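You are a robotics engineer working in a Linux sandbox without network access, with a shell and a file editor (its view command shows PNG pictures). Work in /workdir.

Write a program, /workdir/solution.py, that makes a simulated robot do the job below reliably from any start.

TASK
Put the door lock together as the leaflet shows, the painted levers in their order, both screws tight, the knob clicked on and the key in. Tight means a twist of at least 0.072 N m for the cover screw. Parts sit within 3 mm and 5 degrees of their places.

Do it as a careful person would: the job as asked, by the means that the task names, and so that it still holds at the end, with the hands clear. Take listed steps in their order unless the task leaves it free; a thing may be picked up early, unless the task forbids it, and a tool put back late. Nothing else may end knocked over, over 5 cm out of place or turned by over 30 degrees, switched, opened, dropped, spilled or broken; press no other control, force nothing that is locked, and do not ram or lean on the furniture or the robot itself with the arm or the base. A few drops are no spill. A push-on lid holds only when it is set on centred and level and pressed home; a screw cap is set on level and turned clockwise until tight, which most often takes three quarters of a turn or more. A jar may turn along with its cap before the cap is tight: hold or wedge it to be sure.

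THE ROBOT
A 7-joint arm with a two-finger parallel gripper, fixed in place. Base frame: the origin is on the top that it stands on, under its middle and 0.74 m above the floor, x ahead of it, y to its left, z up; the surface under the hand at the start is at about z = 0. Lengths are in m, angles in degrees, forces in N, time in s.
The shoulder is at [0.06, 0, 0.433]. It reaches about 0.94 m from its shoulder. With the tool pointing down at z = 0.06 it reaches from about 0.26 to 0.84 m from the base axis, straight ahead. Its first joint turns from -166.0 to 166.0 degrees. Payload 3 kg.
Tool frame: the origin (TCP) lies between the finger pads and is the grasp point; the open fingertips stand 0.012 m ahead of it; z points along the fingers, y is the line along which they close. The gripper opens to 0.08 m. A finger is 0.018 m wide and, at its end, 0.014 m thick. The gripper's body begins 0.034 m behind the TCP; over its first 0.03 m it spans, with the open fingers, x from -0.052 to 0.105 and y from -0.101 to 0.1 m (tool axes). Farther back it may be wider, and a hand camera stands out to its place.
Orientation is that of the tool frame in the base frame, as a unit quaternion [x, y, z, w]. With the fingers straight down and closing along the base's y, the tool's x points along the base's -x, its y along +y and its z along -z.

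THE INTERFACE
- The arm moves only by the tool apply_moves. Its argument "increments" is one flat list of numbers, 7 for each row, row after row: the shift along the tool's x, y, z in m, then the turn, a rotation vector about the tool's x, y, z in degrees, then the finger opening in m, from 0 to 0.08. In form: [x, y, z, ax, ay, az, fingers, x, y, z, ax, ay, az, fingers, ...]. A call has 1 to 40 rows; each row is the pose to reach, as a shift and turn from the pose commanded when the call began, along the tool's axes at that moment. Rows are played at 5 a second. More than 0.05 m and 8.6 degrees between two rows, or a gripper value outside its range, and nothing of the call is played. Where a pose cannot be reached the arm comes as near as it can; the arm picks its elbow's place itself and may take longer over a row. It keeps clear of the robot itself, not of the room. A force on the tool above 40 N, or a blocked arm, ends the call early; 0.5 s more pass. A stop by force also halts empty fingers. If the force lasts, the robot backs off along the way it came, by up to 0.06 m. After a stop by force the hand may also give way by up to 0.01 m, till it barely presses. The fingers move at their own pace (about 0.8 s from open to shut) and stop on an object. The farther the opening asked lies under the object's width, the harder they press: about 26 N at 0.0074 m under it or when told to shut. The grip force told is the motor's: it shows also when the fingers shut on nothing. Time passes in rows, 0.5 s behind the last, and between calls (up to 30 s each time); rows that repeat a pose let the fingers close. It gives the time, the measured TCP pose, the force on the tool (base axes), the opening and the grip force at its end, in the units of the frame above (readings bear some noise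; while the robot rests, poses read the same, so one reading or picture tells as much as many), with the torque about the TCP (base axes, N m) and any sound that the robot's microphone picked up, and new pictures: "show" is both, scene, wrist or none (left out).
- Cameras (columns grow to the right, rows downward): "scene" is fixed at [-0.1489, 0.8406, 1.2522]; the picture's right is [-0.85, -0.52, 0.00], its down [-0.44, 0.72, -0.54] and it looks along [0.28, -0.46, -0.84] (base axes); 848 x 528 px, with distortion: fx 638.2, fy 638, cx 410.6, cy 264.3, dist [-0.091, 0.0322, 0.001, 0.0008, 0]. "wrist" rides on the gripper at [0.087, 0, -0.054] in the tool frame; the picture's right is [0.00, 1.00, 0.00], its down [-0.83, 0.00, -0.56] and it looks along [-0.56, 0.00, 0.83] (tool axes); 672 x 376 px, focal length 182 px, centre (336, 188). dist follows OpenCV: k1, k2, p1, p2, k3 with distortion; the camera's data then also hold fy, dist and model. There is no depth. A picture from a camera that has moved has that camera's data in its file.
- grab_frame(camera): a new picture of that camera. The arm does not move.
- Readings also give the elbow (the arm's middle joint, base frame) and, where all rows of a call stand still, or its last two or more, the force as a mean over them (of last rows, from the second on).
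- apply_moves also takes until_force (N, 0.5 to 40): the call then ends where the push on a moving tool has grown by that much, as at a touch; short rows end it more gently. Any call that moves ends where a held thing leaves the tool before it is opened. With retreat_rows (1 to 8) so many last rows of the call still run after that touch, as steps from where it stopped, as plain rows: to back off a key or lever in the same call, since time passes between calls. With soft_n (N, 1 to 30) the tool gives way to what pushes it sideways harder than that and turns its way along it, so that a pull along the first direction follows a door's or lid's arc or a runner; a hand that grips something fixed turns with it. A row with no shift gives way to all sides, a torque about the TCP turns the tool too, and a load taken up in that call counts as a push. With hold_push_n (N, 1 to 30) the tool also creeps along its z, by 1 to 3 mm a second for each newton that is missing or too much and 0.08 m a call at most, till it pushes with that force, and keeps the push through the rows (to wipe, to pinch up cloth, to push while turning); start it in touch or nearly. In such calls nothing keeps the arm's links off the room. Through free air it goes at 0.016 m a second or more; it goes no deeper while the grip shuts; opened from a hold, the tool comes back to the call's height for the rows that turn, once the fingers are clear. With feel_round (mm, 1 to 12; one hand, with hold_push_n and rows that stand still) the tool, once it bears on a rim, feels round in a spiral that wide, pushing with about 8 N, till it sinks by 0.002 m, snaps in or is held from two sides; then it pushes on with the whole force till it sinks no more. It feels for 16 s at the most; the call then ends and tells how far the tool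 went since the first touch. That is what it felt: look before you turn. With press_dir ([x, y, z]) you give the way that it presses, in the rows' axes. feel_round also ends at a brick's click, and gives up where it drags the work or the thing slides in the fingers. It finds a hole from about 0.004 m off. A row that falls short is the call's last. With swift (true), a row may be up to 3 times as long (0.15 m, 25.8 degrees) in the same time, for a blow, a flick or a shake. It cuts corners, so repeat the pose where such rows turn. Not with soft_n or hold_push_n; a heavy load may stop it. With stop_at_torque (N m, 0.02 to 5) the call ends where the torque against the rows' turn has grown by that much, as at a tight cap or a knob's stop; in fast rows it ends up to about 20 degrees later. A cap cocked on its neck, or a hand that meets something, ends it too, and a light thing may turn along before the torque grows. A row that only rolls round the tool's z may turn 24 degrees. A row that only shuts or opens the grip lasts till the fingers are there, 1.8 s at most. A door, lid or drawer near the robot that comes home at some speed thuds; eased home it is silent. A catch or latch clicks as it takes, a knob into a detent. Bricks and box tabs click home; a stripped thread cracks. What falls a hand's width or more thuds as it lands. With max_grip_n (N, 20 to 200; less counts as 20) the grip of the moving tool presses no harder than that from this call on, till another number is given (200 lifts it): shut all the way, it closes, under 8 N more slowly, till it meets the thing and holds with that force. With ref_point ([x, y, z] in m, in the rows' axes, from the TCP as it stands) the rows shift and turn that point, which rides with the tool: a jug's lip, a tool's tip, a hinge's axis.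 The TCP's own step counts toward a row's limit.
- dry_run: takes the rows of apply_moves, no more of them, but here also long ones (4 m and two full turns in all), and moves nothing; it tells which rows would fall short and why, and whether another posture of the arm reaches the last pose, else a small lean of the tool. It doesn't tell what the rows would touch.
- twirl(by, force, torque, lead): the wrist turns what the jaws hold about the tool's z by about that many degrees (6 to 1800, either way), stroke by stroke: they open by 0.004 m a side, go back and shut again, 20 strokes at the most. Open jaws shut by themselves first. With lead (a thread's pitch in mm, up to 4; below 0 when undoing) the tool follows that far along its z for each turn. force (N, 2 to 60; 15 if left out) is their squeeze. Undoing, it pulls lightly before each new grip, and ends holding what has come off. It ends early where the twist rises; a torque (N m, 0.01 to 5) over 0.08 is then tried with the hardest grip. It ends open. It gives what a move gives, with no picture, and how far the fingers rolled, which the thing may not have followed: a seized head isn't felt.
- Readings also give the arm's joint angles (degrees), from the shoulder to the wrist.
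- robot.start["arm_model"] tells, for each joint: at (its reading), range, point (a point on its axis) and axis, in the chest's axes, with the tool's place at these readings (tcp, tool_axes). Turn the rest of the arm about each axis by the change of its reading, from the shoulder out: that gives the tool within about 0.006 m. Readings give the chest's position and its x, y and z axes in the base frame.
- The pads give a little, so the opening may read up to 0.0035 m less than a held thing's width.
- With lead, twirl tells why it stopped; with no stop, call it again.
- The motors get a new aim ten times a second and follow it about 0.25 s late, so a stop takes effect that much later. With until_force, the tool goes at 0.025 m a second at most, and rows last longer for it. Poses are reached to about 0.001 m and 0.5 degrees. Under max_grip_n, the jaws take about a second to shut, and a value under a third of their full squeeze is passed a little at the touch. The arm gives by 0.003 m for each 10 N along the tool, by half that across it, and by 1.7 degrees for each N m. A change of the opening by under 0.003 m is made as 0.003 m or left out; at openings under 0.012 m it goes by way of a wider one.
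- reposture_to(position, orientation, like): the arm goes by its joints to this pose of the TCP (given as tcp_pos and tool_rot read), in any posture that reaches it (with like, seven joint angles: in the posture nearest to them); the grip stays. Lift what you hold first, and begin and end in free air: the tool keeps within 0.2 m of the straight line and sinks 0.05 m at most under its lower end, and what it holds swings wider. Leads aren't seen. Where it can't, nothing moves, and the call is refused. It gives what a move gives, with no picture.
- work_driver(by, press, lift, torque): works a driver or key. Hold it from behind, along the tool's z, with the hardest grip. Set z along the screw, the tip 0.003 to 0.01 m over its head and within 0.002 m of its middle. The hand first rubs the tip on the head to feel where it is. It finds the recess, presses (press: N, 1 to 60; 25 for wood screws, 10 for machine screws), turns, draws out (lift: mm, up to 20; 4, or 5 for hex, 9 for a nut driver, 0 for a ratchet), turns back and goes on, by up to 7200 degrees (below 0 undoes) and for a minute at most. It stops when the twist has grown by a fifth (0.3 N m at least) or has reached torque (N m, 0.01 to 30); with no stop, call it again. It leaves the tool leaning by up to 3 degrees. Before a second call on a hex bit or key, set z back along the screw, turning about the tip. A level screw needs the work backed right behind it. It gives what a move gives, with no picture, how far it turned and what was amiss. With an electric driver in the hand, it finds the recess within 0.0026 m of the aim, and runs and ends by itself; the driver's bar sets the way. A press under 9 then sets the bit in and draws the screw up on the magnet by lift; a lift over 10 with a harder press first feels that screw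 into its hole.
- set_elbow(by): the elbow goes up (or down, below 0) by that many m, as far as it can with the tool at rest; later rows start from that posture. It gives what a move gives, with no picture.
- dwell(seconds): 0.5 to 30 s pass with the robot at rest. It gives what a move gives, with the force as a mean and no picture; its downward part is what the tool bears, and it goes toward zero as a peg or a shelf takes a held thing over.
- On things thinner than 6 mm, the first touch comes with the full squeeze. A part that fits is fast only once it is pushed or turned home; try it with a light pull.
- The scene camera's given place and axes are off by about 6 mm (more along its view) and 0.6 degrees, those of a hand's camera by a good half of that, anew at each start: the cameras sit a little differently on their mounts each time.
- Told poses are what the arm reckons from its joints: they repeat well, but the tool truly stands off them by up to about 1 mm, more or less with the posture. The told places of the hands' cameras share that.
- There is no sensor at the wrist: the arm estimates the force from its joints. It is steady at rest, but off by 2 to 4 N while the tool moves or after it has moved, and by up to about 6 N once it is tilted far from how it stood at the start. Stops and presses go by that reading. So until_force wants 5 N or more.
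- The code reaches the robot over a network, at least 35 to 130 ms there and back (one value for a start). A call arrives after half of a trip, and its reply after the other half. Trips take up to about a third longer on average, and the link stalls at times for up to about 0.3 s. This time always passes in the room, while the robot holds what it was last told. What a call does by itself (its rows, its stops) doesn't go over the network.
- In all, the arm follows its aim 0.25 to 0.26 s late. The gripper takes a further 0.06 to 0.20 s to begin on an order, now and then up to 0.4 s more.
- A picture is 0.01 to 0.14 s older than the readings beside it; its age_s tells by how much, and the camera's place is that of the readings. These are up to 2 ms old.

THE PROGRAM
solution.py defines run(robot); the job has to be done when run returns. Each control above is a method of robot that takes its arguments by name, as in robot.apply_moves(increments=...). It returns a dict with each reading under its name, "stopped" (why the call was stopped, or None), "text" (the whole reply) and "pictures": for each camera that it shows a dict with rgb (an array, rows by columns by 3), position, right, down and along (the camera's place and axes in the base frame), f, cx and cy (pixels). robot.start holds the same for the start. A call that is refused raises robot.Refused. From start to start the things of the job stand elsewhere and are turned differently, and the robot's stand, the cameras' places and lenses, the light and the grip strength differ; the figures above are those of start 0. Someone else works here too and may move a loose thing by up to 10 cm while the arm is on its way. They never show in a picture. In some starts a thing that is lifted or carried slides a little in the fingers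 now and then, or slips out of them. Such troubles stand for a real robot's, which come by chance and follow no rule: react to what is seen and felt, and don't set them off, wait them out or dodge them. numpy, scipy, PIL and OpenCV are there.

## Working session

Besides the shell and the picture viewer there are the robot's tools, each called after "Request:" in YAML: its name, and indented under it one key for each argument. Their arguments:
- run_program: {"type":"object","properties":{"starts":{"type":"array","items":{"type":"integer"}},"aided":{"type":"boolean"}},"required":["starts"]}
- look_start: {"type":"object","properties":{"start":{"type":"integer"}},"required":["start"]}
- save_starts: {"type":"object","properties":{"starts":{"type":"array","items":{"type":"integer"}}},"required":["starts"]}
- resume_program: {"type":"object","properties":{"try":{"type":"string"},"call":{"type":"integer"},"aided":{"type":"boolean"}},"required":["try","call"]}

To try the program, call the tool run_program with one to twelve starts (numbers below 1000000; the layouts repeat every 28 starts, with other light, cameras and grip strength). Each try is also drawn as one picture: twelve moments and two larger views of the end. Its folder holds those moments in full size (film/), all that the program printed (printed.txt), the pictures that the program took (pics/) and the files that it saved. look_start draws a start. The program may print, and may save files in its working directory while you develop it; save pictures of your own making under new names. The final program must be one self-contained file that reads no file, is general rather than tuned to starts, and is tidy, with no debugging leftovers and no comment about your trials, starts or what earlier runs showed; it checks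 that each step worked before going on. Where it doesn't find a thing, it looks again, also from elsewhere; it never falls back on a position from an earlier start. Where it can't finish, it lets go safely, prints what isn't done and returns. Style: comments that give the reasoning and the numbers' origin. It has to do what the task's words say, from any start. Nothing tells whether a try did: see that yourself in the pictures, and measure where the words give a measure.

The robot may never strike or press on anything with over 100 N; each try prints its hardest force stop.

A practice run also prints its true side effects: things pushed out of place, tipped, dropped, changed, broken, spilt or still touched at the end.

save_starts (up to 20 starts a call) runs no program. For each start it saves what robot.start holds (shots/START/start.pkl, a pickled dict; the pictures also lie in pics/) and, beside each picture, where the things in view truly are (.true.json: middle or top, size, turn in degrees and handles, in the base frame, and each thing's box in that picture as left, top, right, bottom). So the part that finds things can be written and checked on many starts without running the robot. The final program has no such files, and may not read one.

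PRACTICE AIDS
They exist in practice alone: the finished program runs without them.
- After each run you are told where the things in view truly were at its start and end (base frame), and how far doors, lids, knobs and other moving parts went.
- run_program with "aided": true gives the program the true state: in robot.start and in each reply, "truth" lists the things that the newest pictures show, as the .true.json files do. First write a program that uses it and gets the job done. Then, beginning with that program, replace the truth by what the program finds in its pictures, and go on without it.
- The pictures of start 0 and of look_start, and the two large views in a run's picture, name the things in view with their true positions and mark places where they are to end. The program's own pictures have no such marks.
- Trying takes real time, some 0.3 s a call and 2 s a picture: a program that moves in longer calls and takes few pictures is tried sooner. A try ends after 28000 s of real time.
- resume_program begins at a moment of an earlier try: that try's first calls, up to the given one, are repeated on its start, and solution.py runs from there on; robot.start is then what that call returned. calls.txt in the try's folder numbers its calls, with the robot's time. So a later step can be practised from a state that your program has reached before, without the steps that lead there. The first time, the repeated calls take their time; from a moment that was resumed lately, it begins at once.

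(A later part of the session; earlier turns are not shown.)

Request:
run_program:
  starts: [0,2,5,6,7,11,13,19,22,26]
  aided: true

```text
start 0: the program ran to its end; ended at 1736 s after 944 calls; force stops 6, the hardest at 40 N; side effects: none; picture: runs/019_start0/film.png
truly, at the start (base frame, m): deadbolt middle [0.194, 0.565, 0.013], turned -89.0 degrees; red-painted lock lever middle [0.386, 0.518, 0.016], turned -88.0 degrees; blue-painted lock lever middle [0.229, 0.513, 0.016], turned -88.0 degrees; yellow-painted lock lever middle [0.436, 0.519, 0.016], turned -88.0 degrees; green-painted lock lever middle [0.333, 0.516, 0.016], turned -88.0 degrees; orange-painted lock lever middle [0.28, 0.514, 0.016], turned -88.0 degrees; latch bolt middle [0.299, 0.423, 0.015], turned 4.0 degrees; lock cover middle [0.207, -0.058, 0.007], turned -92.0 degrees; bolt keep middle [0.261, -0.216, 0.012], turned -63.0 degrees; follower middle [0.455, 0.104, 0.011], turned -54.0 degrees; latch spring middle [0.273, 0.652, 0.007], turned 92.0 degrees; snib middle [0.44, 0.154, 0.01], turned 84.0 degrees; square spindle middle [0.386, -0.099, 0.033], turned -102.0 degrees; door key middle [0.38, -0.144, 0.042], turned -102.0 degrees; knob rose middle [0.526, 0.519, 0.005], turned -154.0 degrees; cover screw middle [0.461, 0.208, 0.008], turned 157.0 degrees
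truly, at the end (base frame, m): deadbolt middle [0.301, 0.153, 0.035], turned -90.0 degrees; latch bolt middle [0.299, 0.423, 0.015], turned 4.0 degrees; lock cover middle [0.314, 0.185, 0.052], turned -90.0 degrees; bolt keep middle [0.052, 0.465, 0.012], turned -135.0 degrees; follower middle [0.336, 0.171, 0.036], turned -89.0 degrees; snib middle [0.381, 0.153, 0.035], turned -90.0 degrees; square spindle middle [0.386, -0.099, 0.033], turned -102.0 degrees; door key middle [0.38, -0.144, 0.042], turned -102.0 degrees; knob rose middle [0.526, 0.519, 0.005], turned -154.0 degrees; cover screw middle [0.331, 0.125, 0.044], turned -88.0 degrees; cover screw middle [0.333, 0.247, 0.044], turned -159.0 degrees; oval door knob middle [0.046, 0.273, 0.024], turned -74.0 degrees; pin block middle [0.388, -0.088, 0.012], turned -102.0 degrees; cross screwdriver middle [0.495, -0.054, 0.101], turned -91.0 degrees; tool block middle [0.494, -0.095, 0.035], turned -91.0 degrees; leaflet middle [0.604, 0.235, 0.133], turned -90.0 degrees

start 2: the program ran to its end; ended at 1606 s after 1041 calls; force stops 4, the hardest at 40 N; side effects: lock cover is still touched; picture: runs/019_start2/film.png
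truly, at the start (base frame, m): deadbolt middle [0.419, 0.4, 0.028], turned 51.0 degrees; red-painted lock lever middle [0.362, 0.519, 0.016], turned -94.0 degrees; blue-painted lock lever middle [0.208, 0.53, 0.016], turned -94.0 degrees; yellow-painted lock lever middle [0.412, 0.516, 0.016], turned -94.0 degrees; green-painted lock lever middle [0.309, 0.523, 0.016], turned -94.0 degrees; orange-painted lock lever middle [0.256, 0.527, 0.016], turned -94.0 degrees; latch bolt middle [0.156, 0.528, 0.018], turned -168.0 degrees; lock cover middle [0.235, -0.104, 0.007], turned -95.0 degrees; bolt keep middle [0.286, -0.268, 0.012], turned -97.0 degrees; follower middle [0.297, 0.259, 0.011], turned -12.0 degrees; latch spring middle [0.186, 0.282, 0.007], turned -148.0 degrees; snib middle [0.433, 0.251, 0.01], turned -136.0 degrees; square spindle middle [0.351, -0.126, 0.033], turned -86.0 degrees; door key middle [0.358, -0.17, 0.042], turned -86.0 degrees; knob rose middle [0.125, 0.312, 0.005], turned 20.0 degrees; oval door knob middle [0.489, 0.558, 0.024], turned -74.0 degrees
truly, at the end (base frame, m): deadbolt middle [0.588, -0.332, 0.01], turned -45.0 degrees; blue-painted lock lever middle [0.298, 0.14, 0.032], turned -92.0 degrees; yellow-painted lock lever middle [0.299, 0.14, 0.034], turned -90.0 degrees; orange-painted lock lever middle [0.299, 0.14, 0.039], turned -90.0 degrees; latch bolt middle [0.355, 0.088, 0.034], turned -90.0 degrees; lock cover middle [0.234, -0.105, 0.007], turned -95.0 degrees; bolt keep middle [0.609, -0.172, 0.012], turned -135.0 degrees; follower middle [0.336, 0.121, 0.036], turned -92.0 degrees; latch spring middle [0.357, 0.158, 0.032], turned 90.0 degrees; snib middle [0.38, 0.103, 0.035], turned -90.0 degrees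; square spindle middle [0.351, -0.126, 0.033], turned -86.0 degrees; knob rose middle [0.125, 0.312, 0.005], turned 20.0 degrees; oval door knob middle [0.489, 0.558, 0.024], turned -74.0 degrees; pin block middle [0.35, -0.115, 0.012], turned -86.0 degrees; tool block middle [0.456, -0.158, 0.035], turned -90.0 degrees; cross screwdriver middle [0.455, -0.117, 0.101], turned -90.0 degrees

start 5: the program ran to its end; ended at 1648 s after 1009 calls; force stops 3, the hardest at 40 N; side effects: none; picture: runs/019_start5/film.png
truly, at the start (base frame, m): deadbolt middle [0.696, 0.09, 0.021], turned 90.0 degrees; red-painted lock lever middle [0.628, 0.06, 0.016], turned -139.0 degrees; blue-painted lock lever middle [0.529, 0.174, 0.019], turned -161.0 degrees; yellow-painted lock lever middle [0.66, 0.022, 0.016], turned -140.0 degrees; green-painted lock lever middle [0.594, 0.1, 0.016], turned -139.0 degrees; orange-painted lock lever middle [0.558, 0.139, 0.016], turned -139.0 degrees; latch bolt middle [0.507, 0.197, 0.021], turned -38.0 degrees; lock cover middle [0.046, -0.264, 0.007], turned -149.0 degrees; bolt keep middle [-0.01, -0.487, 0.012], turned 23.0 degrees; follower middle [0.311, -0.331, 0.011], turned 8.0 degrees; latch spring middle [0.509, -0.158, 0.007], turned 159.0 degrees; snib middle [0.435, -0.21, 0.01], turned -111.0 degrees; square spindle middle [0.139, -0.414, 0.033], turned -145.0 degrees; door key middle [0.104, -0.443, 0.042], turned -145.0 degrees; knob rose middle [0.455, 0.034, 0.011], turned 112.0 degrees; oval door knob middle [0.293, -0.01, 0.024], turned 95.0 degrees
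truly, at the end (base frame, m): deadbolt middle [0.251, -0.175, 0.035], turned -135.0 degrees; lock cover middle [0.283, -0.163, 0.052], turned -135.0 degrees; bolt keep middle [-0.01, -0.487, 0.012], turned 23.0 degrees; follower middle [0.288, -0.188, 0.036], turned -138.0 degrees; snib middle [0.307, -0.232, 0.035], turned -135.0 degrees; knob rose middle [0.46, 0.029, 0.011], turned 112.0 degrees; cover screw middle [0.339, -0.131, 0.044], turned -106.0 degrees; cover screw middle [0.252, -0.216, 0.048], turned -4.0 degrees; oval door knob middle [0.293, -0.01, 0.024], turned 95.0 degrees; leaflet middle [0.527, -0.338, 0.133], turned -133.0 degrees; ribbed board middle [0.545, 0.046, 0.008], turned -139.0 degrees; pin block middle [0.148, -0.408, 0.012], turned -145.0 degrees; cross screwdriver middle [0.216, -0.472, 0.101], turned -126.0 degrees; tool block middle [0.192, -0.505, 0.035], turned -126.0 degrees

start 6: the program ran to its end; ended at 1226 s after 762 calls; force stops 8, the hardest at 40 N; side effects: none; picture: runs/019_start6/film.png
truly, at the start (base frame, m): deadbolt middle [0.386, 0.61, 0.026], turned 163.0 degrees; red-painted lock lever middle [0.307, 0.771, 0.016], turned -81.0 degrees; blue-painted lock lever middle [0.152, 0.745, 0.016], turned -81.0 degrees; yellow-painted lock lever middle [0.356, 0.779, 0.016], turned -81.0 degrees; green-painted lock lever middle [0.255, 0.762, 0.016], turned -81.0 degrees; orange-painted lock lever middle [0.203, 0.754, 0.016], turned -81.0 degrees; latch bolt middle [0.154, 0.76, 0.026], turned -134.0 degrees; lock cover middle [0.247, 0.128, 0.007], turned -82.0 degrees; bolt keep middle [0.265, -0.006, 0.012], turned -92.0 degrees; follower middle [0.285, 0.506, 0.011],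 turned -153.0 degrees; latch spring middle [0.385, 0.499, 0.007], turned 175.0 degrees; snib middle [0.478, 0.363, 0.01], turned -128.0 degrees; square spindle middle [0.368, 0.122, 0.033], turned -89.0 degrees; door key middle [0.373, 0.077, 0.042], turned -89.0 degrees; knob rose middle [0.453, 0.485, 0.005], turned -29.0 degrees; cover screw middle [0.332, -0.046, 0.008], turned -153.0 degrees
truly, at the end (base frame, m): deadbolt middle [0.301, 0.353, 0.035], turned -90.0 degrees; red-painted lock lever middle [0.301, 0.39, 0.03], turned -89.0 degrees; blue-painted lock lever middle [0.3, 0.39, 0.033], turned -89.0 degrees; yellow-painted lock lever middle [0.299, 0.39, 0.035], turned -90.0 degrees; green-painted lock lever middle [0.3, 0.39, 0.038], turned -90.0 degrees; orange-painted lock lever middle [0.299, 0.39, 0.04], turned -89.0 degrees; latch bolt middle [0.355, 0.339, 0.034], turned -90.0 degrees; lock cover middle [0.251, 0.13, 0.007], turned -82.0 degrees; bolt keep middle [0.265, -0.006, 0.012], turned -92.0 degrees; follower middle [0.336, 0.371, 0.036], turned -89.0 degrees; latch spring middle [0.385, 0.499, 0.007], turned 175.0 degrees; snib middle [0.38, 0.353, 0.035], turned -89.0 degrees; square spindle middle [0.368, 0.122, 0.033], turned -89.0 degrees; door key middle [0.373, 0.077, 0.042], turned -89.0 degrees; knob rose middle [0.453, 0.485, 0.005], turned -29.0 degrees; cover screw middle [0.332, -0.046, 0.008], turned -153.0 degrees

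start 7: the program ran to its end; ended at 1546 s after 788 calls; force stops 0; side effects: none; picture: runs/019_start7/film.png
truly, at the start (base frame, m): deadbolt middle [0.015, 0.31, 0.027], turned 27.0 degrees; red-painted lock lever middle [0.123, 0.362, 0.016], turned -48.0 degrees; blue-painted lock lever middle [0.008, 0.255, 0.016], turned -47.0 degrees; yellow-painted lock lever middle [0.16, 0.396, 0.016], turned -48.0 degrees; green-painted lock lever middle [0.085, 0.326, 0.016], turned -48.0 degrees; orange-painted lock lever middle [0.045, 0.291, 0.016], turned -48.0 degrees; latch bolt middle [0.254, 0.471, 0.009], turned -167.0 degrees; lock cover middle [0.463, -0.214, 0.007], turned -59.0 degrees; bolt keep middle [0.723, -0.243, 0.012], turned 54.0 degrees; follower middle [0.437, 0.169, 0.011], turned 83.0 degrees; latch spring middle [0.311, 0.353, 0.007], turned 99.0 degrees; snib middle [0.559, 0.048, 0.01], turned -115.0 degrees; square spindle middle [0.564, -0.116, 0.033], turned -39.0 degrees; door key middle [0.601, -0.141, 0.042], turned -39.0 degrees; knob rose middle [0.222, 0.036, 0.005], turned -27.0 degrees; oval door knob middle [0.325, 0.196, 0.024], turned -109.0 degrees
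truly, at the end (base frame, m): lock cover middle [0.375, 0.071, 0.052], turned -44.0 degrees; bolt keep middle [0.723, -0.243, 0.012], turned 54.0 degrees; snib middle [0.443, 0.094, 0.035], turned -43.0 degrees; square spindle middle [0.564, -0.116, 0.033], turned -39.0 degrees; door key middle [0.601, -0.141, 0.042], turned -39.0 degrees; knob rose middle [0.222, 0.036, 0.005], turned -27.0 degrees; oval door knob middle [0.325, 0.196, 0.024], turned -109.0 degrees; way bar (green end pushed in: it drives in; red: o middle [0.71, -0.052, 0.108], slid to 0.005 (shut -0.005, open 0.005); pin block middle [0.555, -0.109, 0.012], turned -39.0 degrees; tool block middle [0.691, -0.013, 0.035], turned -56.0 degrees; electric cross screwdriver middle [0.714, -0.049, 0.159], turned -56.0 degrees; cross screwdriver middle [0.668, 0.021, 0.101], turned -56.0 degrees; sack truck wheel middle [0.824, -0.619, 0.028], turned -45.0 degrees
truly, parts that move: way bar (green end pushed in: it drives in; red: o slides from -5 (shut) to 5 (open) mm: 5 at the start, 5 to 5 on the way, 5 at the end

start 11: the program ran to its end; ended at 1336 s after 860 calls; force stops 4, the hardest at 40 N; side effects: none; picture: runs/019_start11/film.png
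truly, at the start (base frame, m): deadbolt middle [0.121, 0.375, 0.01], turned 42.0 degrees; red-painted lock lever middle [0.371, 0.442, 0.016], turned -90.0 degrees; blue-painted lock lever middle [0.214, 0.442, 0.016], turned -90.0 degrees; yellow-painted lock lever middle [0.422, 0.442, 0.016], turned -90.0 degrees; green-painted lock lever middle [0.319, 0.442, 0.016], turned -90.0 degrees; orange-painted lock lever middle [0.266, 0.442, 0.016], turned -90.0 degrees; latch bolt middle [0.439, 0.357, 0.024], turned -103.0 degrees; lock cover middle [0.252, -0.197, 0.007], turned -95.0 degrees; bolt keep middle [0.221, -0.386, 0.012], turned -171.0 degrees; follower middle [0.456, 0.036, 0.011], turned -34.0 degrees; latch spring middle [0.183, 0.202, 0.007], turned -121.0 degrees; snib middle [0.407, -0.072, 0.01], turned -90.0 degrees; square spindle middle [0.387, -0.206, 0.033], turned -74.0 degrees; door key middle [0.403, -0.248, 0.042], turned -74.0 degrees; knob rose middle [0.433, 0.233, 0.009], turned -54.0 degrees; oval door knob middle [0.322, 0.216, 0.024], turned -112.0 degrees
truly, at the end (base frame, m): deadbolt middle [0.301, 0.052, 0.035], turned -90.0 degrees; blue-painted lock lever middle [0.3, 0.09, 0.033], turned -89.0 degrees; yellow-painted lock lever middle [0.299, 0.09, 0.035], turned -90.0 degrees; orange-painted lock lever middle [0.299, 0.09, 0.04], turned -90.0 degrees; latch bolt middle [0.355, 0.039, 0.034], turned -90.0 degrees; lock cover middle [0.254, -0.204, 0.007], turned -95.0 degrees; bolt keep middle [0.229, -0.411, 0.012], turned 135.0 degrees; follower middle [0.336, 0.071, 0.036], turned -90.0 degrees; latch spring middle [0.356, 0.108, 0.032], turned -90.0 degrees; snib middle [0.379, 0.053, 0.035], turned -88.0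 degrees; square spindle middle [0.387, -0.206, 0.033], turned -74.0 degrees; door key middle [0.403, -0.248, 0.042], turned -74.0 degrees; knob rose middle [0.433, 0.233, 0.009], turned -54.0 degrees; cover screw middle [0.107, -0.384, 0.004], turned -160.0 degrees; oval door knob middle [0.322, 0.216, 0.024], turned -112.0 degrees; pin block middle [0.383, -0.196, 0.012], turned -74.0 degrees

start 13: the program ran to its end; ended at 1608 s after 859 calls; force stops 1, the hardest at 40 N; side effects: lock key is still touched; picture: runs/019_start13/film.png
truly, at the start (base frame, m): deadbolt middle [0.303, 0.247, 0.025], turned -149.0 degrees; red-painted lock lever middle [0.371, 0.342, 0.016], turned -90.0 degrees; blue-painted lock lever middle [0.214, 0.342, 0.016], turned -90.0 degrees; yellow-painted lock lever middle [0.419, 0.348, 0.016], turned -82.0 degrees; green-painted lock lever middle [0.319, 0.342, 0.016], turned -90.0 degrees; orange-painted lock lever middle [0.266, 0.342, 0.016], turned -90.0 degrees; latch bolt middle [0.415, 0.253, 0.024], turned -108.0 degrees; lock cover middle [0.178, -0.25, 0.007], turned -68.0 degrees; bolt keep middle [0.328, -0.511, 0.012], turned -114.0 degrees; follower middle [0.472, 0.079, 0.011], turned -159.0 degrees; latch spring middle [0.124, 0.358, 0.007], turned -81.0 degrees; snib middle [0.453, -0.095, 0.01], turned -62.0 degrees; square spindle middle [0.411, -0.275, 0.033], turned -68.0 degrees; door key middle [0.432, -0.316, 0.042], turned -68.0 degrees; knob rose middle [0.28, 0.196, 0.011], turned -96.0 degrees; cover screw middle [0.465, 0.01, 0.008], turned 102.0 degrees
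truly, at the end (base frame, m): lock cover middle [0.315, -0.015, 0.052], turned -90.0 degrees; bolt keep middle [0.315, -0.114, 0.036], turned -90.0 degrees; follower middle [0.336, -0.029, 0.036], turned -93.0 degrees; snib middle [0.38, -0.047, 0.035], turned -90.0 degrees; square spindle middle [0.411, -0.275, 0.033], turned -68.0 degrees; door key middle [0.432, -0.315, 0.042], turned -68.0 degrees; knob rose middle [0.28, 0.196, 0.011], turned -96.0 degrees; oval door knob middle [0.422, 0.143, 0.03], turned -12.0 degrees; pin block middle [0.407, -0.265, 0.012], turned -68.0 degrees; tool block middle [0.544, -0.296, 0.035], turned -88.0 degrees; cross screwdriver middle [0.543, -0.255, 0.101], turned -88.0 degrees; electric cross screwdriver middle [0.544, -0.339, 0.159], turned -88.0 degrees; leaflet middle [0.62, 0.064, 0.133], turned -89.0 degrees

start 19: the program ran to its end; ended at 1568 s after 988 calls; force stops 2, the hardest at 40 N; side effects: none; picture: runs/019_start19/film.png
truly, at the start (base frame, m): deadbolt middle [0.098, 0.381, 0.01], turned 27.0 degrees; red-painted lock lever middle [0.365, 0.567, 0.016], turned -89.0 degrees; blue-painted lock lever middle [0.208, 0.563, 0.016], turned -89.0 degrees; yellow-painted lock lever middle [0.415, 0.568, 0.016], turned -89.0 degrees; green-painted lock lever middle [0.312, 0.566, 0.016], turned -89.0 degrees; orange-painted lock lever middle [0.26, 0.565, 0.016], turned -89.0 degrees; latch bolt middle [0.196, 0.54, 0.026], turned -85.0 degrees; lock cover middle [0.253, -0.074, 0.007], turned -77.0 degrees; bolt keep middle [0.237, -0.28, 0.012], turned -7.0 degrees; follower middle [0.451, 0.315, 0.011], turned 10.0 degrees; latch spring middle [0.503, 0.572, 0.007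], turned -130.0 degrees; snib middle [0.459, 0.051, 0.01], turned -26.0 degrees; square spindle middle [0.377, -0.056, 0.033], turned -94.0 degrees; door key middle [0.378, -0.102, 0.042], turned -94.0 degrees; knob rose middle [0.472, 0.485, 0.005], turned -81.0 degrees; cover screw middle [0.469, 0.14, 0.008], turned -90.0 degrees
truly, at the end (base frame, m): deadbolt middle [0.301, 0.153, 0.035], turned -90.0 degrees; yellow-painted lock lever middle [0.298, 0.19, 0.035], turned -91.0 degrees; green-painted lock lever middle [0.299, 0.19, 0.038], turned -91.0 degrees; orange-painted lock lever middle [0.299, 0.19, 0.04], turned -90.0 degrees; latch bolt middle [0.355, 0.139, 0.034], turned -90.0 degrees; lock cover middle [0.253, -0.076, 0.007], turned -77.0 degrees; bolt keep middle [0.266, -0.286, 0.012], turned 45.0 degrees; follower middle [0.336, 0.171, 0.036], turned -90.0 degrees; latch spring middle [0.356, 0.209, 0.032], turned 91.0 degrees; snib middle [0.382, 0.153, 0.035], turned -92.0 degrees; square spindle middle [0.377, -0.056, 0.033], turned -94.0 degrees; door key middle [0.378, -0.102, 0.042], turned -94.0 degrees; knob rose middle [0.472, 0.485, 0.005], turned -81.0 degrees; cover screw middle [0.386, -0.226, 0.008], turned 164.0 degrees; oval door knob middle [0.352, 0.304, 0.024], turned 65.0 degrees; way bar (green end pushed in: it drives in; red: o middle [0.505, -0.149, 0.108], slid to 0.005 (shut -0.005, open 0.005)
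truly, parts that move: way bar (green end pushed in: it drives in; red: o slides from -5 (shut) to 5 (open) mm: 5 at the start, 5 to 5 on the way, 5 at the end

start 22: the program ran to its end; ended at 1606 s after 1067 calls; force stops 0; side effects: none; picture: runs/019_start22/film.png
truly, at the start (base frame, m): deadbolt middle [0.363, 0.446, 0.025], turned 92.0 degrees; red-painted lock lever middle [0.372, 0.585, 0.016], turned -91.0 degrees; blue-painted lock lever middle [0.215, 0.587, 0.016], turned -91.0 degrees; yellow-painted lock lever middle [0.422, 0.584, 0.016], turned -91.0 degrees; green-painted lock lever middle [0.319, 0.585, 0.016], turned -91.0 degrees; orange-painted lock lever middle [0.267, 0.586, 0.016], turned -91.0 degrees; latch bolt middle [0.299, 0.537, 0.026], turned 177.0 degrees; lock cover middle [0.236, -0.049, 0.007], turned -113.0 degrees; bolt keep middle [0.203, -0.277, 0.012], turned 75.0 degrees; follower middle [0.452, 0.264, 0.011], turned -52.0 degrees; latch spring middle [0.126, 0.402, 0.007], turned 13.0 degrees; snib middle [0.442, 0.187, 0.01], turned 67.0 degrees; square spindle middle [0.375, -0.02, 0.033], turned -90.0 degrees; door key middle [0.379, -0.065, 0.042], turned -90.0 degrees; knob rose middle [0.103, 0.344, 0.005], turned -28.0 degrees; cover screw middle [0.379, -0.115, 0.008], turned -167.0 degrees
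truly, at the end (base frame, m): lock cover middle [0.316, 0.236, 0.052], turned -90.0 degrees; bolt keep middle [0.203, -0.277, 0.012], turned 75.0 degrees; square spindle middle [0.376, -0.02, 0.033], turned -89.0 degrees; door key middle [0.381, -0.065, 0.042], turned -89.0 degrees; cover screw middle [0.078, 0.448, 0.003], turned -177.0 degrees; oval door knob middle [0.506, 0.58, 0.024], turned 37.0 degrees; ribbed board middle [0.319, 0.513, 0.008], turned -91.0 degrees

start 26: the program ran to its end; ended at 1692 s after 1027 calls; force stops 0; side effects: lock screw is still touched; picture: runs/019_start26/film.png
truly, at the start (base frame, m): deadbolt middle [0.262, 0.7, 0.027], turned 3.0 degrees; red-painted lock lever middle [0.362, 0.659, 0.016], turned -98.0 degrees; blue-painted lock lever middle [0.206, 0.68, 0.016], turned -98.0 degrees; yellow-painted lock lever middle [0.411, 0.652, 0.016], turned -98.0 degrees; green-painted lock lever middle [0.31, 0.666, 0.016], turned -98.0 degrees; orange-painted lock lever middle [0.257, 0.673, 0.016], turned -98.0 degrees; latch bolt middle [0.399, 0.435, 0.009], turned -163.0 degrees; lock cover middle [0.246, 0.008, 0.007], turned -102.0 degrees; bolt keep middle [0.243, -0.219, 0.012], turned 9.0 degrees; follower middle [0.476, 0.223, 0.011], turned 167.0 degrees; latch spring middle [0.094, 0.327, 0.007], turned 113.0 degrees; snib middle [0.464, 0.294, 0.01], turned -42.0 degrees; square spindle middle [0.373, -0.004, 0.033], turned -87.0 degrees; door key middle [0.379, -0.048, 0.042], turned -87.0 degrees; knob rose middle [0.115, 0.446, 0.005], turned 98.0 degrees; cover screw middle [0.302, 0.089, 0.008], turned 80.0 degrees
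truly, at the end (base frame, m): deadbolt middle [0.302, 0.253, 0.035], turned -90.0 degrees; latch bolt middle [0.355, 0.24, 0.034], turned -91.0 degrees; lock cover middle [0.315, 0.285, 0.052], turned -90.0 degrees; bolt keep middle [0.243, -0.219, 0.012], turned 9.0 degrees; follower middle [0.336, 0.271, 0.036], turned -90.0 degrees; snib middle [0.381, 0.253, 0.035], turned -88.0 degrees; door key middle [0.379, -0.048, 0.042], turned -87.0 degrees; knob rose middle [0.115, 0.446, 0.005], turned 98.0 degrees; cover screw middle [0.372, 0.17, 0.103], turned -18.0 degrees; oval door knob middle [0.328, 0.522, 0.03], turned 158.0 degrees; pin block middle [0.372, 0.007, 0.012], turned -87.0 degrees; tool block middle [0.456, -0.023, 0.035], turned -90.0 degrees; leaflet middle [0.612, 0.28, 0.133], turned -89.0 degrees; ribbed board middle [0.301, 0.594, 0.008], turned -98.0 degrees
```

```bash
cd /workdir; python3 dev/sm.py 019 | wc -l; python3 dev/sm.py 019 0 2 5 | cut -c1-140
```

```text
511
== 0 layout 0
129 survey spring:0.68
342 inspect green lever 3 1.06 vs [2.3 -0.1 1.1 -0.5 0]
435 peck snib (0, 0) 0.0 18.05 True vs [0.1 0 -0.2 0.6 0.2]
441 peck snib (0.8, 0) 0.0 11.54 True vs [0 -0.6 0.2 -0.2 0.2]
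447 peck snib (-0.8, 0) 0.0 0.51 True vs [-0.1 -0.7 0.2 -0.2 -0.9]
474 watch spring 0.37 0.6 [0 0 -1.5 0 3.2 0] vs [1.9 0.2 0.7 1.1 0]
482 watch spring 0.48 0.7 [0 -0.1 -1.5 0 -3 -0.2] vs [1.5 0 2.2 1 0]
484 peck spring (0, 0) 2.0 3.99 True vs [0.4 0.3 1.7 1 0]
491 check spring 0.33 3.23 [-2.1 -6.1 0 0 0 178.9] vs [-4.6 1.8 -0.3 -0.3 0]
497 inspect spring 3 0.71 vs [1.2 3 -3 1.7 0]
497 spring: the hand cannot get at the spring.
507 spring: the hand cannot get at the spring.
518 inspect spring 3 0.68 vs [1.8 0.6 -3.3 1 0]
518 spring: the hand cannot get at the spring.
519 GAVE UP spring no way on with the spring
534 inspect latch bolt 3 1.06 vs [2.4 0.3 -0.2 -0.5 0]
534 latch bolt: the hand cannot get at the latch bolt.
543 inspect latch bolt 3 1.09 vs [2.4 0.1 0.2 -0.5 0]
543 latch bolt: the hand cannot get at the latch bolt.
552 inspect latch bolt 3 1.09 vs [2.9 -0.1 0 -0.4 0]
552 latch bolt: the hand cannot get at the latch bolt.
553 GAVE UP latch bolt no way on with the latch bolt
570 plan cover 39.7 0.0 0.0 ['keep'] None [235.5 34.9 111.9 -11.8 -17.6 -67.1]
579 plan keep 6.28 30.8 44.8 [] False [0 0 29 0 0 -90]
619 plan cover 33.9 0.0 0.0 [] None [232.6 113 111.6 0 0 -107.9]
626 touch cover [0.4 -0.2 0.1 0.2 0 -0.1] True
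627 dragged cover [-150.4 -181.7 -0.6 0.3 0.2 -0.1] stopped in row 6: the force on the tool passed its limit at 40 N (the readings are from 
640 plan cover 31.79 0.0 0.0 [] None [271 23.9 111.8 -15.3 -15.9 -86.7]
646 cover: the arm would come too near its own body.
659 plan cover 29.12 0.0 0.0 [] None [238.7 93.5 112 -26.5 36.2 69]
667 touch cover [-1 0 -0.9 0 0.1 0] True
668 dragged cover [87.4 205 78.2 0 0.1 0] stopped in row 6: the force on the tool passed its limit at 40 N (the readings are from after the 
686 plan cover 32.22 0.0 0.0 [] None [237.5 73.5 111.7 0 0 -67.7]
692 touch cover [0.1 -0.1 0.1 0.1 0.2 0.1] True
693 dragged cover [36.7 -211.4 -0.1 0.1 0.2 0.1] stopped in row 7: the force on the tool passed its limit at 40 N (the readings are from aft
705 plan cover 27.98 0.0 0.0 [] None [202.7 64.6 112 -11.7 -17.6 -66.6]
711 touch cover [0.4 -0.1 -0.2 0 0.2 -0.1] True
712 dragged cover [35.3 -205.7 -13 0.1 0.3 -0.1] stopped in row 7: the force on the tool passed its limit at 40 N (the readings are from aft
726 plan cover 28.43 0.0 0.0 [] None [201.6 135.6 111.8 -34 32.2 88.5]
732 touch cover [-1.3 -0.1 -1.1 0 -0.2 0.1] True
733 dragged cover [52.7 199.6 47.5 0 -0.2 0.1] stopped in row 7: the force on the tool passed its limit at 40 N (the readings are from after
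746 plan cover 29.25 0.0 0.0 [] None [235.9 116.1 111.5 0 0 -106.7]
752 touch cover [0.1 0.1 0.3 0 0 0.1] True
753 dragged cover [-0.7 -1.4 0.1 0.1 0 0] None vs [-0.5 -10.4 -0.3 2.7 0]
780 shut cover 13.8 12.0 26.1
803 check cover 0.78 0.85 [0 -0.7 0.2 0.2 -0.1 -0.1] vs [1.5 -0.4 -0.5 -0.3 0.2]
814 inspect first screw 3 1.0 vs [27 -154 2.5 0 0]
820 standoff first screw 0.61 vs [1.2 -0.2 2.5 0 0]
824 held first screw 0.56 vs [1.7 -0.7 2.5 0 -3]
827 watch first screw 0.64 0.64 [0 0 0.1 0 0 0] vs [1.1 0.2 2.6 0 -2]
832 watch first screw 0.58 0.58 [0 0 0 0 0 0] vs [-126.5 39.3 67.2 0 0.1]
834 watch first screw 0.58 0.58 [0 0 0 0 0 0] vs [-127 39.1 51.6 0 0.2]
836 peck first screw (0, 0) 0.0 2.37 True vs [-127 38.7 42.6 0 0.7]
872 first screw: the part slipped out of the fingers.
874 GAVE UP first screw Traceback (most recent call last):
     1071, in sight_ ValueError: need at least one array to concatenate
883 inspect second screw 3 0.99 vs [1.6 -0.9 2.3 0 0]
889 standoff second screw 0.72 vs [0.6 -0.9 2.3 0 0]
893 held second screw 0.51 vs [0.8 -1.1 2.3 0 -1]
906 peck second screw (0, 0) 0.0 2.42 True vs [0.6 -1.1 2.8 0 0.3]
907 watch second screw 0.36 0.56 [0 0 -3.5 0 0 0] vs [0.9 -0.7 5.8 0 0.1]
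910 watch second screw 0.45 0.6 [0 0 4.3 0 0 0] vs [1.7 -1.2 1.9 0 0.2]
912 peck second screw (0.8, 0) 1.0 2.33 True vs [0.8 -1.3 2.8 0 0.2]
929 twirl first screw None 1030.0 1.7
930 twirl first screw None 1080.0 4.1
931 twirl first screw the twist at the wrist rose to the torque asked for 261.0 4.2
941 twirl second screw None 1080.0 3.0
941 Traceback (most recent call last):
     2192, in late KeyboardInterrupt: watchdog
919 FITTED second screw t=2292 cpu=123 sim=1426 mem=242
== 2 layout 2
118 survey blue l:0.76 spring:0.73
194 watch deadbolt 0.77 0.77 [0 0.1 0.2 -0.1 0.3 -0.2] vs [1.8 -1.3 2.5 0 -0.7]
196 peck deadbolt (0, 0) 0.0 7.55 True vs [1.5 -0.9 2.1 -0.6 -0.7]
202 peck deadbolt (0.8, 0) 0.0 20.42 True vs [1.4 -1.1 1.8 -0.3 0.1]
208 peck deadbolt (-0.8, 0) 0.0 20.34 True vs [0.9 -1.2 1.4 -0.1 0.1]
218 sight 0.76 [-0.8 -0.2 1.9 0 0 0]
220 peck deadbolt (0, -0.8) 0.0 19.57 True vs [0.8 -0.3 1.5 0.5 0.3]
226 peck deadbolt (1.6, 0) 0.0 2.93 True vs [1.1 -0.2 0.8 -0.3 -0.7]
230 sight 0.75 [-0.7 -0.1 2 0 0 -0.1]
232 peck deadbolt (-1.6, 0) 0.0 20.58 True vs [1.7 -1.1 1.8 -0.5 -0.9]
234 deadbolt: the deadbolt would not go into its seat.
268 deadbolt: the part slipped out of the fingers.
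308 peck deadbolt (0.8, 0) 0.0 20.62 True vs [-0.2 0 0.9 -0.5 -0.6]
314 peck deadbolt (-0.8, 0) 0.0 1.93 True vs [0 0.4 0.6 -0.2 -0.9]
320 peck deadbolt (0, 0.8) 0.0 3.16 True vs [-0.2 0.4 1 -1.2 -1]
326 peck deadbolt (0, -0.8) 0.0 2.45 True vs [-0.3 0.5 0.9 -1.1 -0.7]
340 deadbolt: the deadbolt would not go into its seat.
350 watch deadbolt 0.52 0.89 [0 0.1 1.7 -0.2 -0.4 -0.2] vs [0.1 -0.3 0.4 -0.7 -0.5]
355 GAVE UP deadbolt no way on with the deadbolt
390 watch red lever 0.53 0.76 [0 -0.1 3.1 0.1 0.1 0.1] vs [0.5 -1.9 -0.3 -0.5 -0.9]
401 check red lever 0.73 0.3 [-0.1 -0.1 -0.4 0 0.2 0] vs [0.3 -0.8 -0.3 -0.3 -3.8]
422 plan latch bolt 0.83 8.0 22.0 [] False [2.8 2 17 0 0 0]
480 check blue lever 0.71 0.42 [-0.4 0.5 -0.4 0 0.3 0] vs [-0.1 -0.5 0.4 -0.3 -3.7]
509 yellow lever: the part slipped out of the fingers.
510 GAVE UP yellow lever Traceback (most recent call last):
     1071, in sight_ ValueError: need at least one array to concatenate
555 check green lever 0.64 0.58 [-0.4 0.4 0.3 0 0.3 1] vs [0 -0.8 0.8 -0.4 -3.7]
595 check orange lever 0.68 0.16 [0.2 0.3 0.3 0 0.3 -0.1] vs [0.3 -1 1.5 -0.4 -3.7]
652 watch spring 0.39 0.7 [0 0 -1.7 0 3.2 0] vs [1.1 -0.2 1 0.1 0]
660 peck spring (0, 0) 2.0 4.37 True vs [-0.6 -0.2 1.1 -0.4 0]
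667 check spring 0.31 3.36 [-1.7 -6.5 0 0 0 179.4] vs [-6.2 0.8 -1.2 -1 0]
674 inspect spring 3 0.78 vs [0.1 -0.7 -3.6 0.1 0]
674 spring: the hand cannot get at the spring.
688 inspect spring 4 0.75 vs [0.7 2 -3 -2.3 0]
688 spring: the hand cannot get at the spring.
696 inspect spring 3 0.8 vs [0.7 1.3 -2.7 -5 0]
696 spring: the hand cannot get at the spring.
697 GAVE UP spring no way on with the spring
727 peck latch bolt (0, 0) 0.0 15.89 True vs [0.3 -0.2 1 -0.7 -0.8]
733 peck latch bolt (0.8, 0) 0.0 14.71 True vs [0.1 -0.2 0.5 -1.3 -1.8]
739 peck latch bolt (-0.8, 0) 0.0 15.98 True vs [0.3 0.1 0.8 -1.2 -1.8]
745 peck latch bolt (0, 0.8) 0.0 16.4 True vs [0.4 -0.3 1.1 -0.7 -0.8]
765 latch bolt: the latch bolt would not go into its seat.
826 plan cover 47.76 0.0 0.0 ['keep', 'first screw'] None [230.9 14.3 111.5 -15.3 28 53.9]
842 plan keep 10.31 30.8 44.8 [] False [0 0 29 0 0 -90]
879 plan cover 42.31 0.0 0.0 ['first screw'] None [230.7 26.6 112 0 0 135.4]
889 plan first screw 3.34 8.6 22.6 [] False [0 0 22.5 0 0 -165]
926 plan cover 39.69 0.0 0.0 ['second screw'] None [172.8 8 112 -11.3 -17.8 -63.9]
935 inspect second screw 3 0.9 vs [-97 14.4 0 0 0]
935 plan second screw 1.9 8.6 22.6 [] False [0 0 22.5 0 0 -180]
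940 standoff second screw 0.48 vs [-97.2 14.7 0 0 0]
944 held second screw 0.56 vs [-97 14.4 0 0 0]
947 watch second screw 0.52 0.52 [0 0 0 0 0 0] vs [-96.7 14.5 89.8 0 0]
951 watch second screw 0.52 0.52 [0 0 -0.2 0 0 0] vs [-100 0.5 25.2 0 0.3]
965 plan cover 22.92 0.0 0.0 [] None [204.2 9.1 112.2 -19.6 25.5 73.3]
974 touch cover [-0.9 0.2 -1.2 0 0 0] True
975 dragged cover [28.9 194.1 16.2 0 0 0] stopped in row 6: the force on the tool passed its limit at 40 N (the readings are from after the 
990 plan cover 24.13 0.0 0.0 [] None [239.3 -19 111.9 0 0 -84.6]
996 touch cover [0.3 0.7 -0.3 -0.1 -0.1 0.1] True
997 dragged cover [34.2 -191.1 -0.4 -0.1 -0.1 0.2] stopped in row 6: the force on the tool passed its limit at 40 N (the readings are from a
1010 plan cover 25.87 0.0 0.0 [] None [189.2 -14.8 111.2 0 0 -104.5]
1016 touch cover [0.4 0 0.5 0 0 0] True
1017 dragged cover [-34.2 -195.4 0.6 0.1 0.1 0.1] stopped in row 6: the force on the tool passed its limit at 40 N (the readings are from af
1026 plan cover 20.9 0.0 0.0 [] None [207.9 -16.7 111.8 0 0 -104.4]
1032 Traceback (most recent call last):
     2192, in late KeyboardInterrupt: watchdog
817 FITTED latch bolt t=2175 cpu=119 sim=1222 mem=246
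== 5 layout 5
122 survey blue l:0.71
207 peck deadbolt (0, 0) 0.0 19.38 True vs [-0.2 0.8 0.7 -0.2 -1.7]
213 peck deadbolt (0.8, 0) 0.0 20.87 True vs [0.4 0 1 -0.8 -1.5]
219 peck deadbolt (-0.8, 0) 0.0 18.17 True vs [-0.1 0.6 0.7 -0.9 -0.6]
225 peck deadbolt (0, 0.8) 0.0 19.81 True vs [0.8 0.2 0.3 -0.9 -1.7]
307 plan latch bolt 1.14 8.0 22.0 [] False [2.8 2 17 0 0 -180]
335 plan blue lever 27.13 27.3 41.3 ['orange lever'] True [38 -1.7 10 0 0 0]
342 plan orange lever 34.71 28.2 42.2 [] False [61.7 -2.1 11.9 0 -15 0]
394 watch blue lever 0.53 0.81 [0.2 0.1 2.5 0 -0.6 0] vs [0.2 -0.9 -0.4 -0.2 0.8]
398 peck blue lever (0, 0) 0.0 10.44 True vs [-0.2 -1.3 -0.3 -0.2 -0.6]
404 peck blue lever (0.8, 0) 0.0 10.31 True vs [-0.5 -1.5 -0.1 0 -0.9]
410 peck blue lever (-0.8, 0) 0.0 10.29 True vs [-0.3 -1.5 -0.4 0 -0.8]
436 blue lever: the blue lever would not go into its seat.
445 While freeing the hand: the part slipped out of the fingers.
473 watch blue lever 0.57 0.76 [0 0 2.4 0 -0.1 0] vs [-0.3 -1 0.5 0 -0.7]
594 orange lever: the part slipped out of the fingers.
687 held spring 0.72 vs [2.6 -1 -0.4 0.2 0]
690 watch spring 0.7 0.7 [0 0 -0.1 0 0 0] vs [3 -1 -0.3 0.2 0]
695 watch spring 0.69 0.69 [0 -0.1 0.1 0 0 -0.2] vs [2.5 0.9 -1 0.2 0]
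699 peck spring (0, 0) 0.0 1.41 True vs [2.3 0.7 -0.7 -0.3 0]
700 watch spring 0.61 0.61 [0 0 -0.1 0 0 0.1] vs [2.7 1.3 -1 -0.4 0]
718 standoff latch bolt 0.03 vs [43 28.6 0.1 10.8 0]
718 latch bolt: the latch bolt is no longer where it was.
747 watch latch bolt 0.5 0.82 [0 -0.1 2.3 0 -0.5 0.1] vs [-0.1 0.3 -0.3 -0.2 -0.5]
751 peck latch bolt (0, 0) 0.0 20.22 True vs [-0.4 -0.6 0.6 0.1 0.3]
757 peck latch bolt (0.8, 0) 0.0 0.6 True vs [0.3 -1 0 0.3 0.1]
764 check latch bolt 0.83 0.82 [1.7 0 0.3 0 -0.3 0.3] vs [0.2 -0.6 -0.3 0.4 0.3]
774 plan cover 15.78 0.0 0.0 [] None [44.3 91.6 111.5 0 0 -131]
780 touch cover [-0.4 0.4 -0.4 -0.1 -0.1 0.1] True
781 dragged cover [-0.2 -0.2 -0.4 -0.1 -0.1 0.1] None vs [-2.4 -28.8 -0.2 6 0]
798 plan cover 14.07 0.0 0.0 [] None [12.7 20.6 111.6 0 0 -165.1]
805 touch cover [-0.5 -0.4 -0.3 0 0 -0.1] True
806 dragged cover [-9.6 12.3 -0.5 0.1 0.1 0] stopped in row 7: the force on the tool passed its limit at 40 N (the readings are from after t
814 plan cover 11.76 0.0 0.0 [] None [35.2 27.3 111.4 0 0 -105.2]
820 touch cover [0.2 0 -0.3 -0.2 0.1 -0.1] True
821 dragged cover [-31.2 -11 -0.3 0 0 -0.1] stopped in row 7: the force on the tool passed its limit at 40 N (the readings are from after th
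836 plan cover 8.52 0.0 0.0 [] None [20.5 33.5 111.4 0 0 -105.4]
844 touch cover [0 0 -0.1 0 0.2 0.2] True
845 dragged cover [-29.1 -10.4 -0.3 0 0.2 0.2] stopped in row 7: the force on the tool passed its limit at 40 N (the readings are from after
853 plan cover 13.59 0.0 0.0 [] None [6.6 29.4 111.6 0 0 -25.3]
860 touch cover [-0.1 0.6 -0.3 0 0.1 0.1] True
861 dragged cover [-0.1 -1.1 -0.6 0.1 0.1 0.2] None vs [-0.7 -14.2 -0.3 -0.7 0]
874 plan cover 61.17 12.0 26.0 [] True [-30.6 -27 18.2 -39 0 -175.7]
884 shut cover 13.8 12.0 29.0
896 watch cover 0.21 0.8 [0.1 -0.1 0.1 -0.3 -4.4 0] vs [-0.3 -0.3 -0.1 -0.2 -0.6]
898 sight 0.15 [0.2 0.4 0.1 0 0 -0.1]
938 peck first screw (0, 0) 0.0 4.89 True vs [0.9 0.7 0.4 0 0.4]
944 peck first screw (0.8, 0) 0.0 3.68 True vs [1.6 -0.2 0.9 0 -0.7]
950 peck first screw (-0.8, 0) 0.0 0.66 True vs [1.5 -0.1 0.9 0 0.4]
966 inspect second screw 3 0.99 vs [75.4 -73.4 -40 0 0]
972 standoff second screw 0.77 vs [76.3 -73.9 -40 0 0]
979 watch second screw 0.62 0.62 [0 0 -0.1 0 0 0] vs [76.7 -73.3 49.7 0 0]
987 watch second screw 0.66 0.66 [0 0 0 0 0 0] vs [-86.9 -85.7 26.9 0 0.2]
989 watch second screw 0.58 0.58 [0 0 0.1 0 0 0] vs [-87 -85.4 12.4 0 0.4]
991 peck second screw (0, 0) 0.0 -0.47 True vs [-87.1 -85.6 0.5 0 0.1]
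998 check second screw 0.69 0.29 [-0.1 -0.6 0.1 0 0 45] vs [-87 -85.4 1 0 0]
1005 twirl first screw None 1080.0 1.4
1005 Traceback (most recent call last):
     2192, in late KeyboardInterrupt: watchdog
998 FITTED second screw t=2581 cpu=117 sim=1520 mem=254
```

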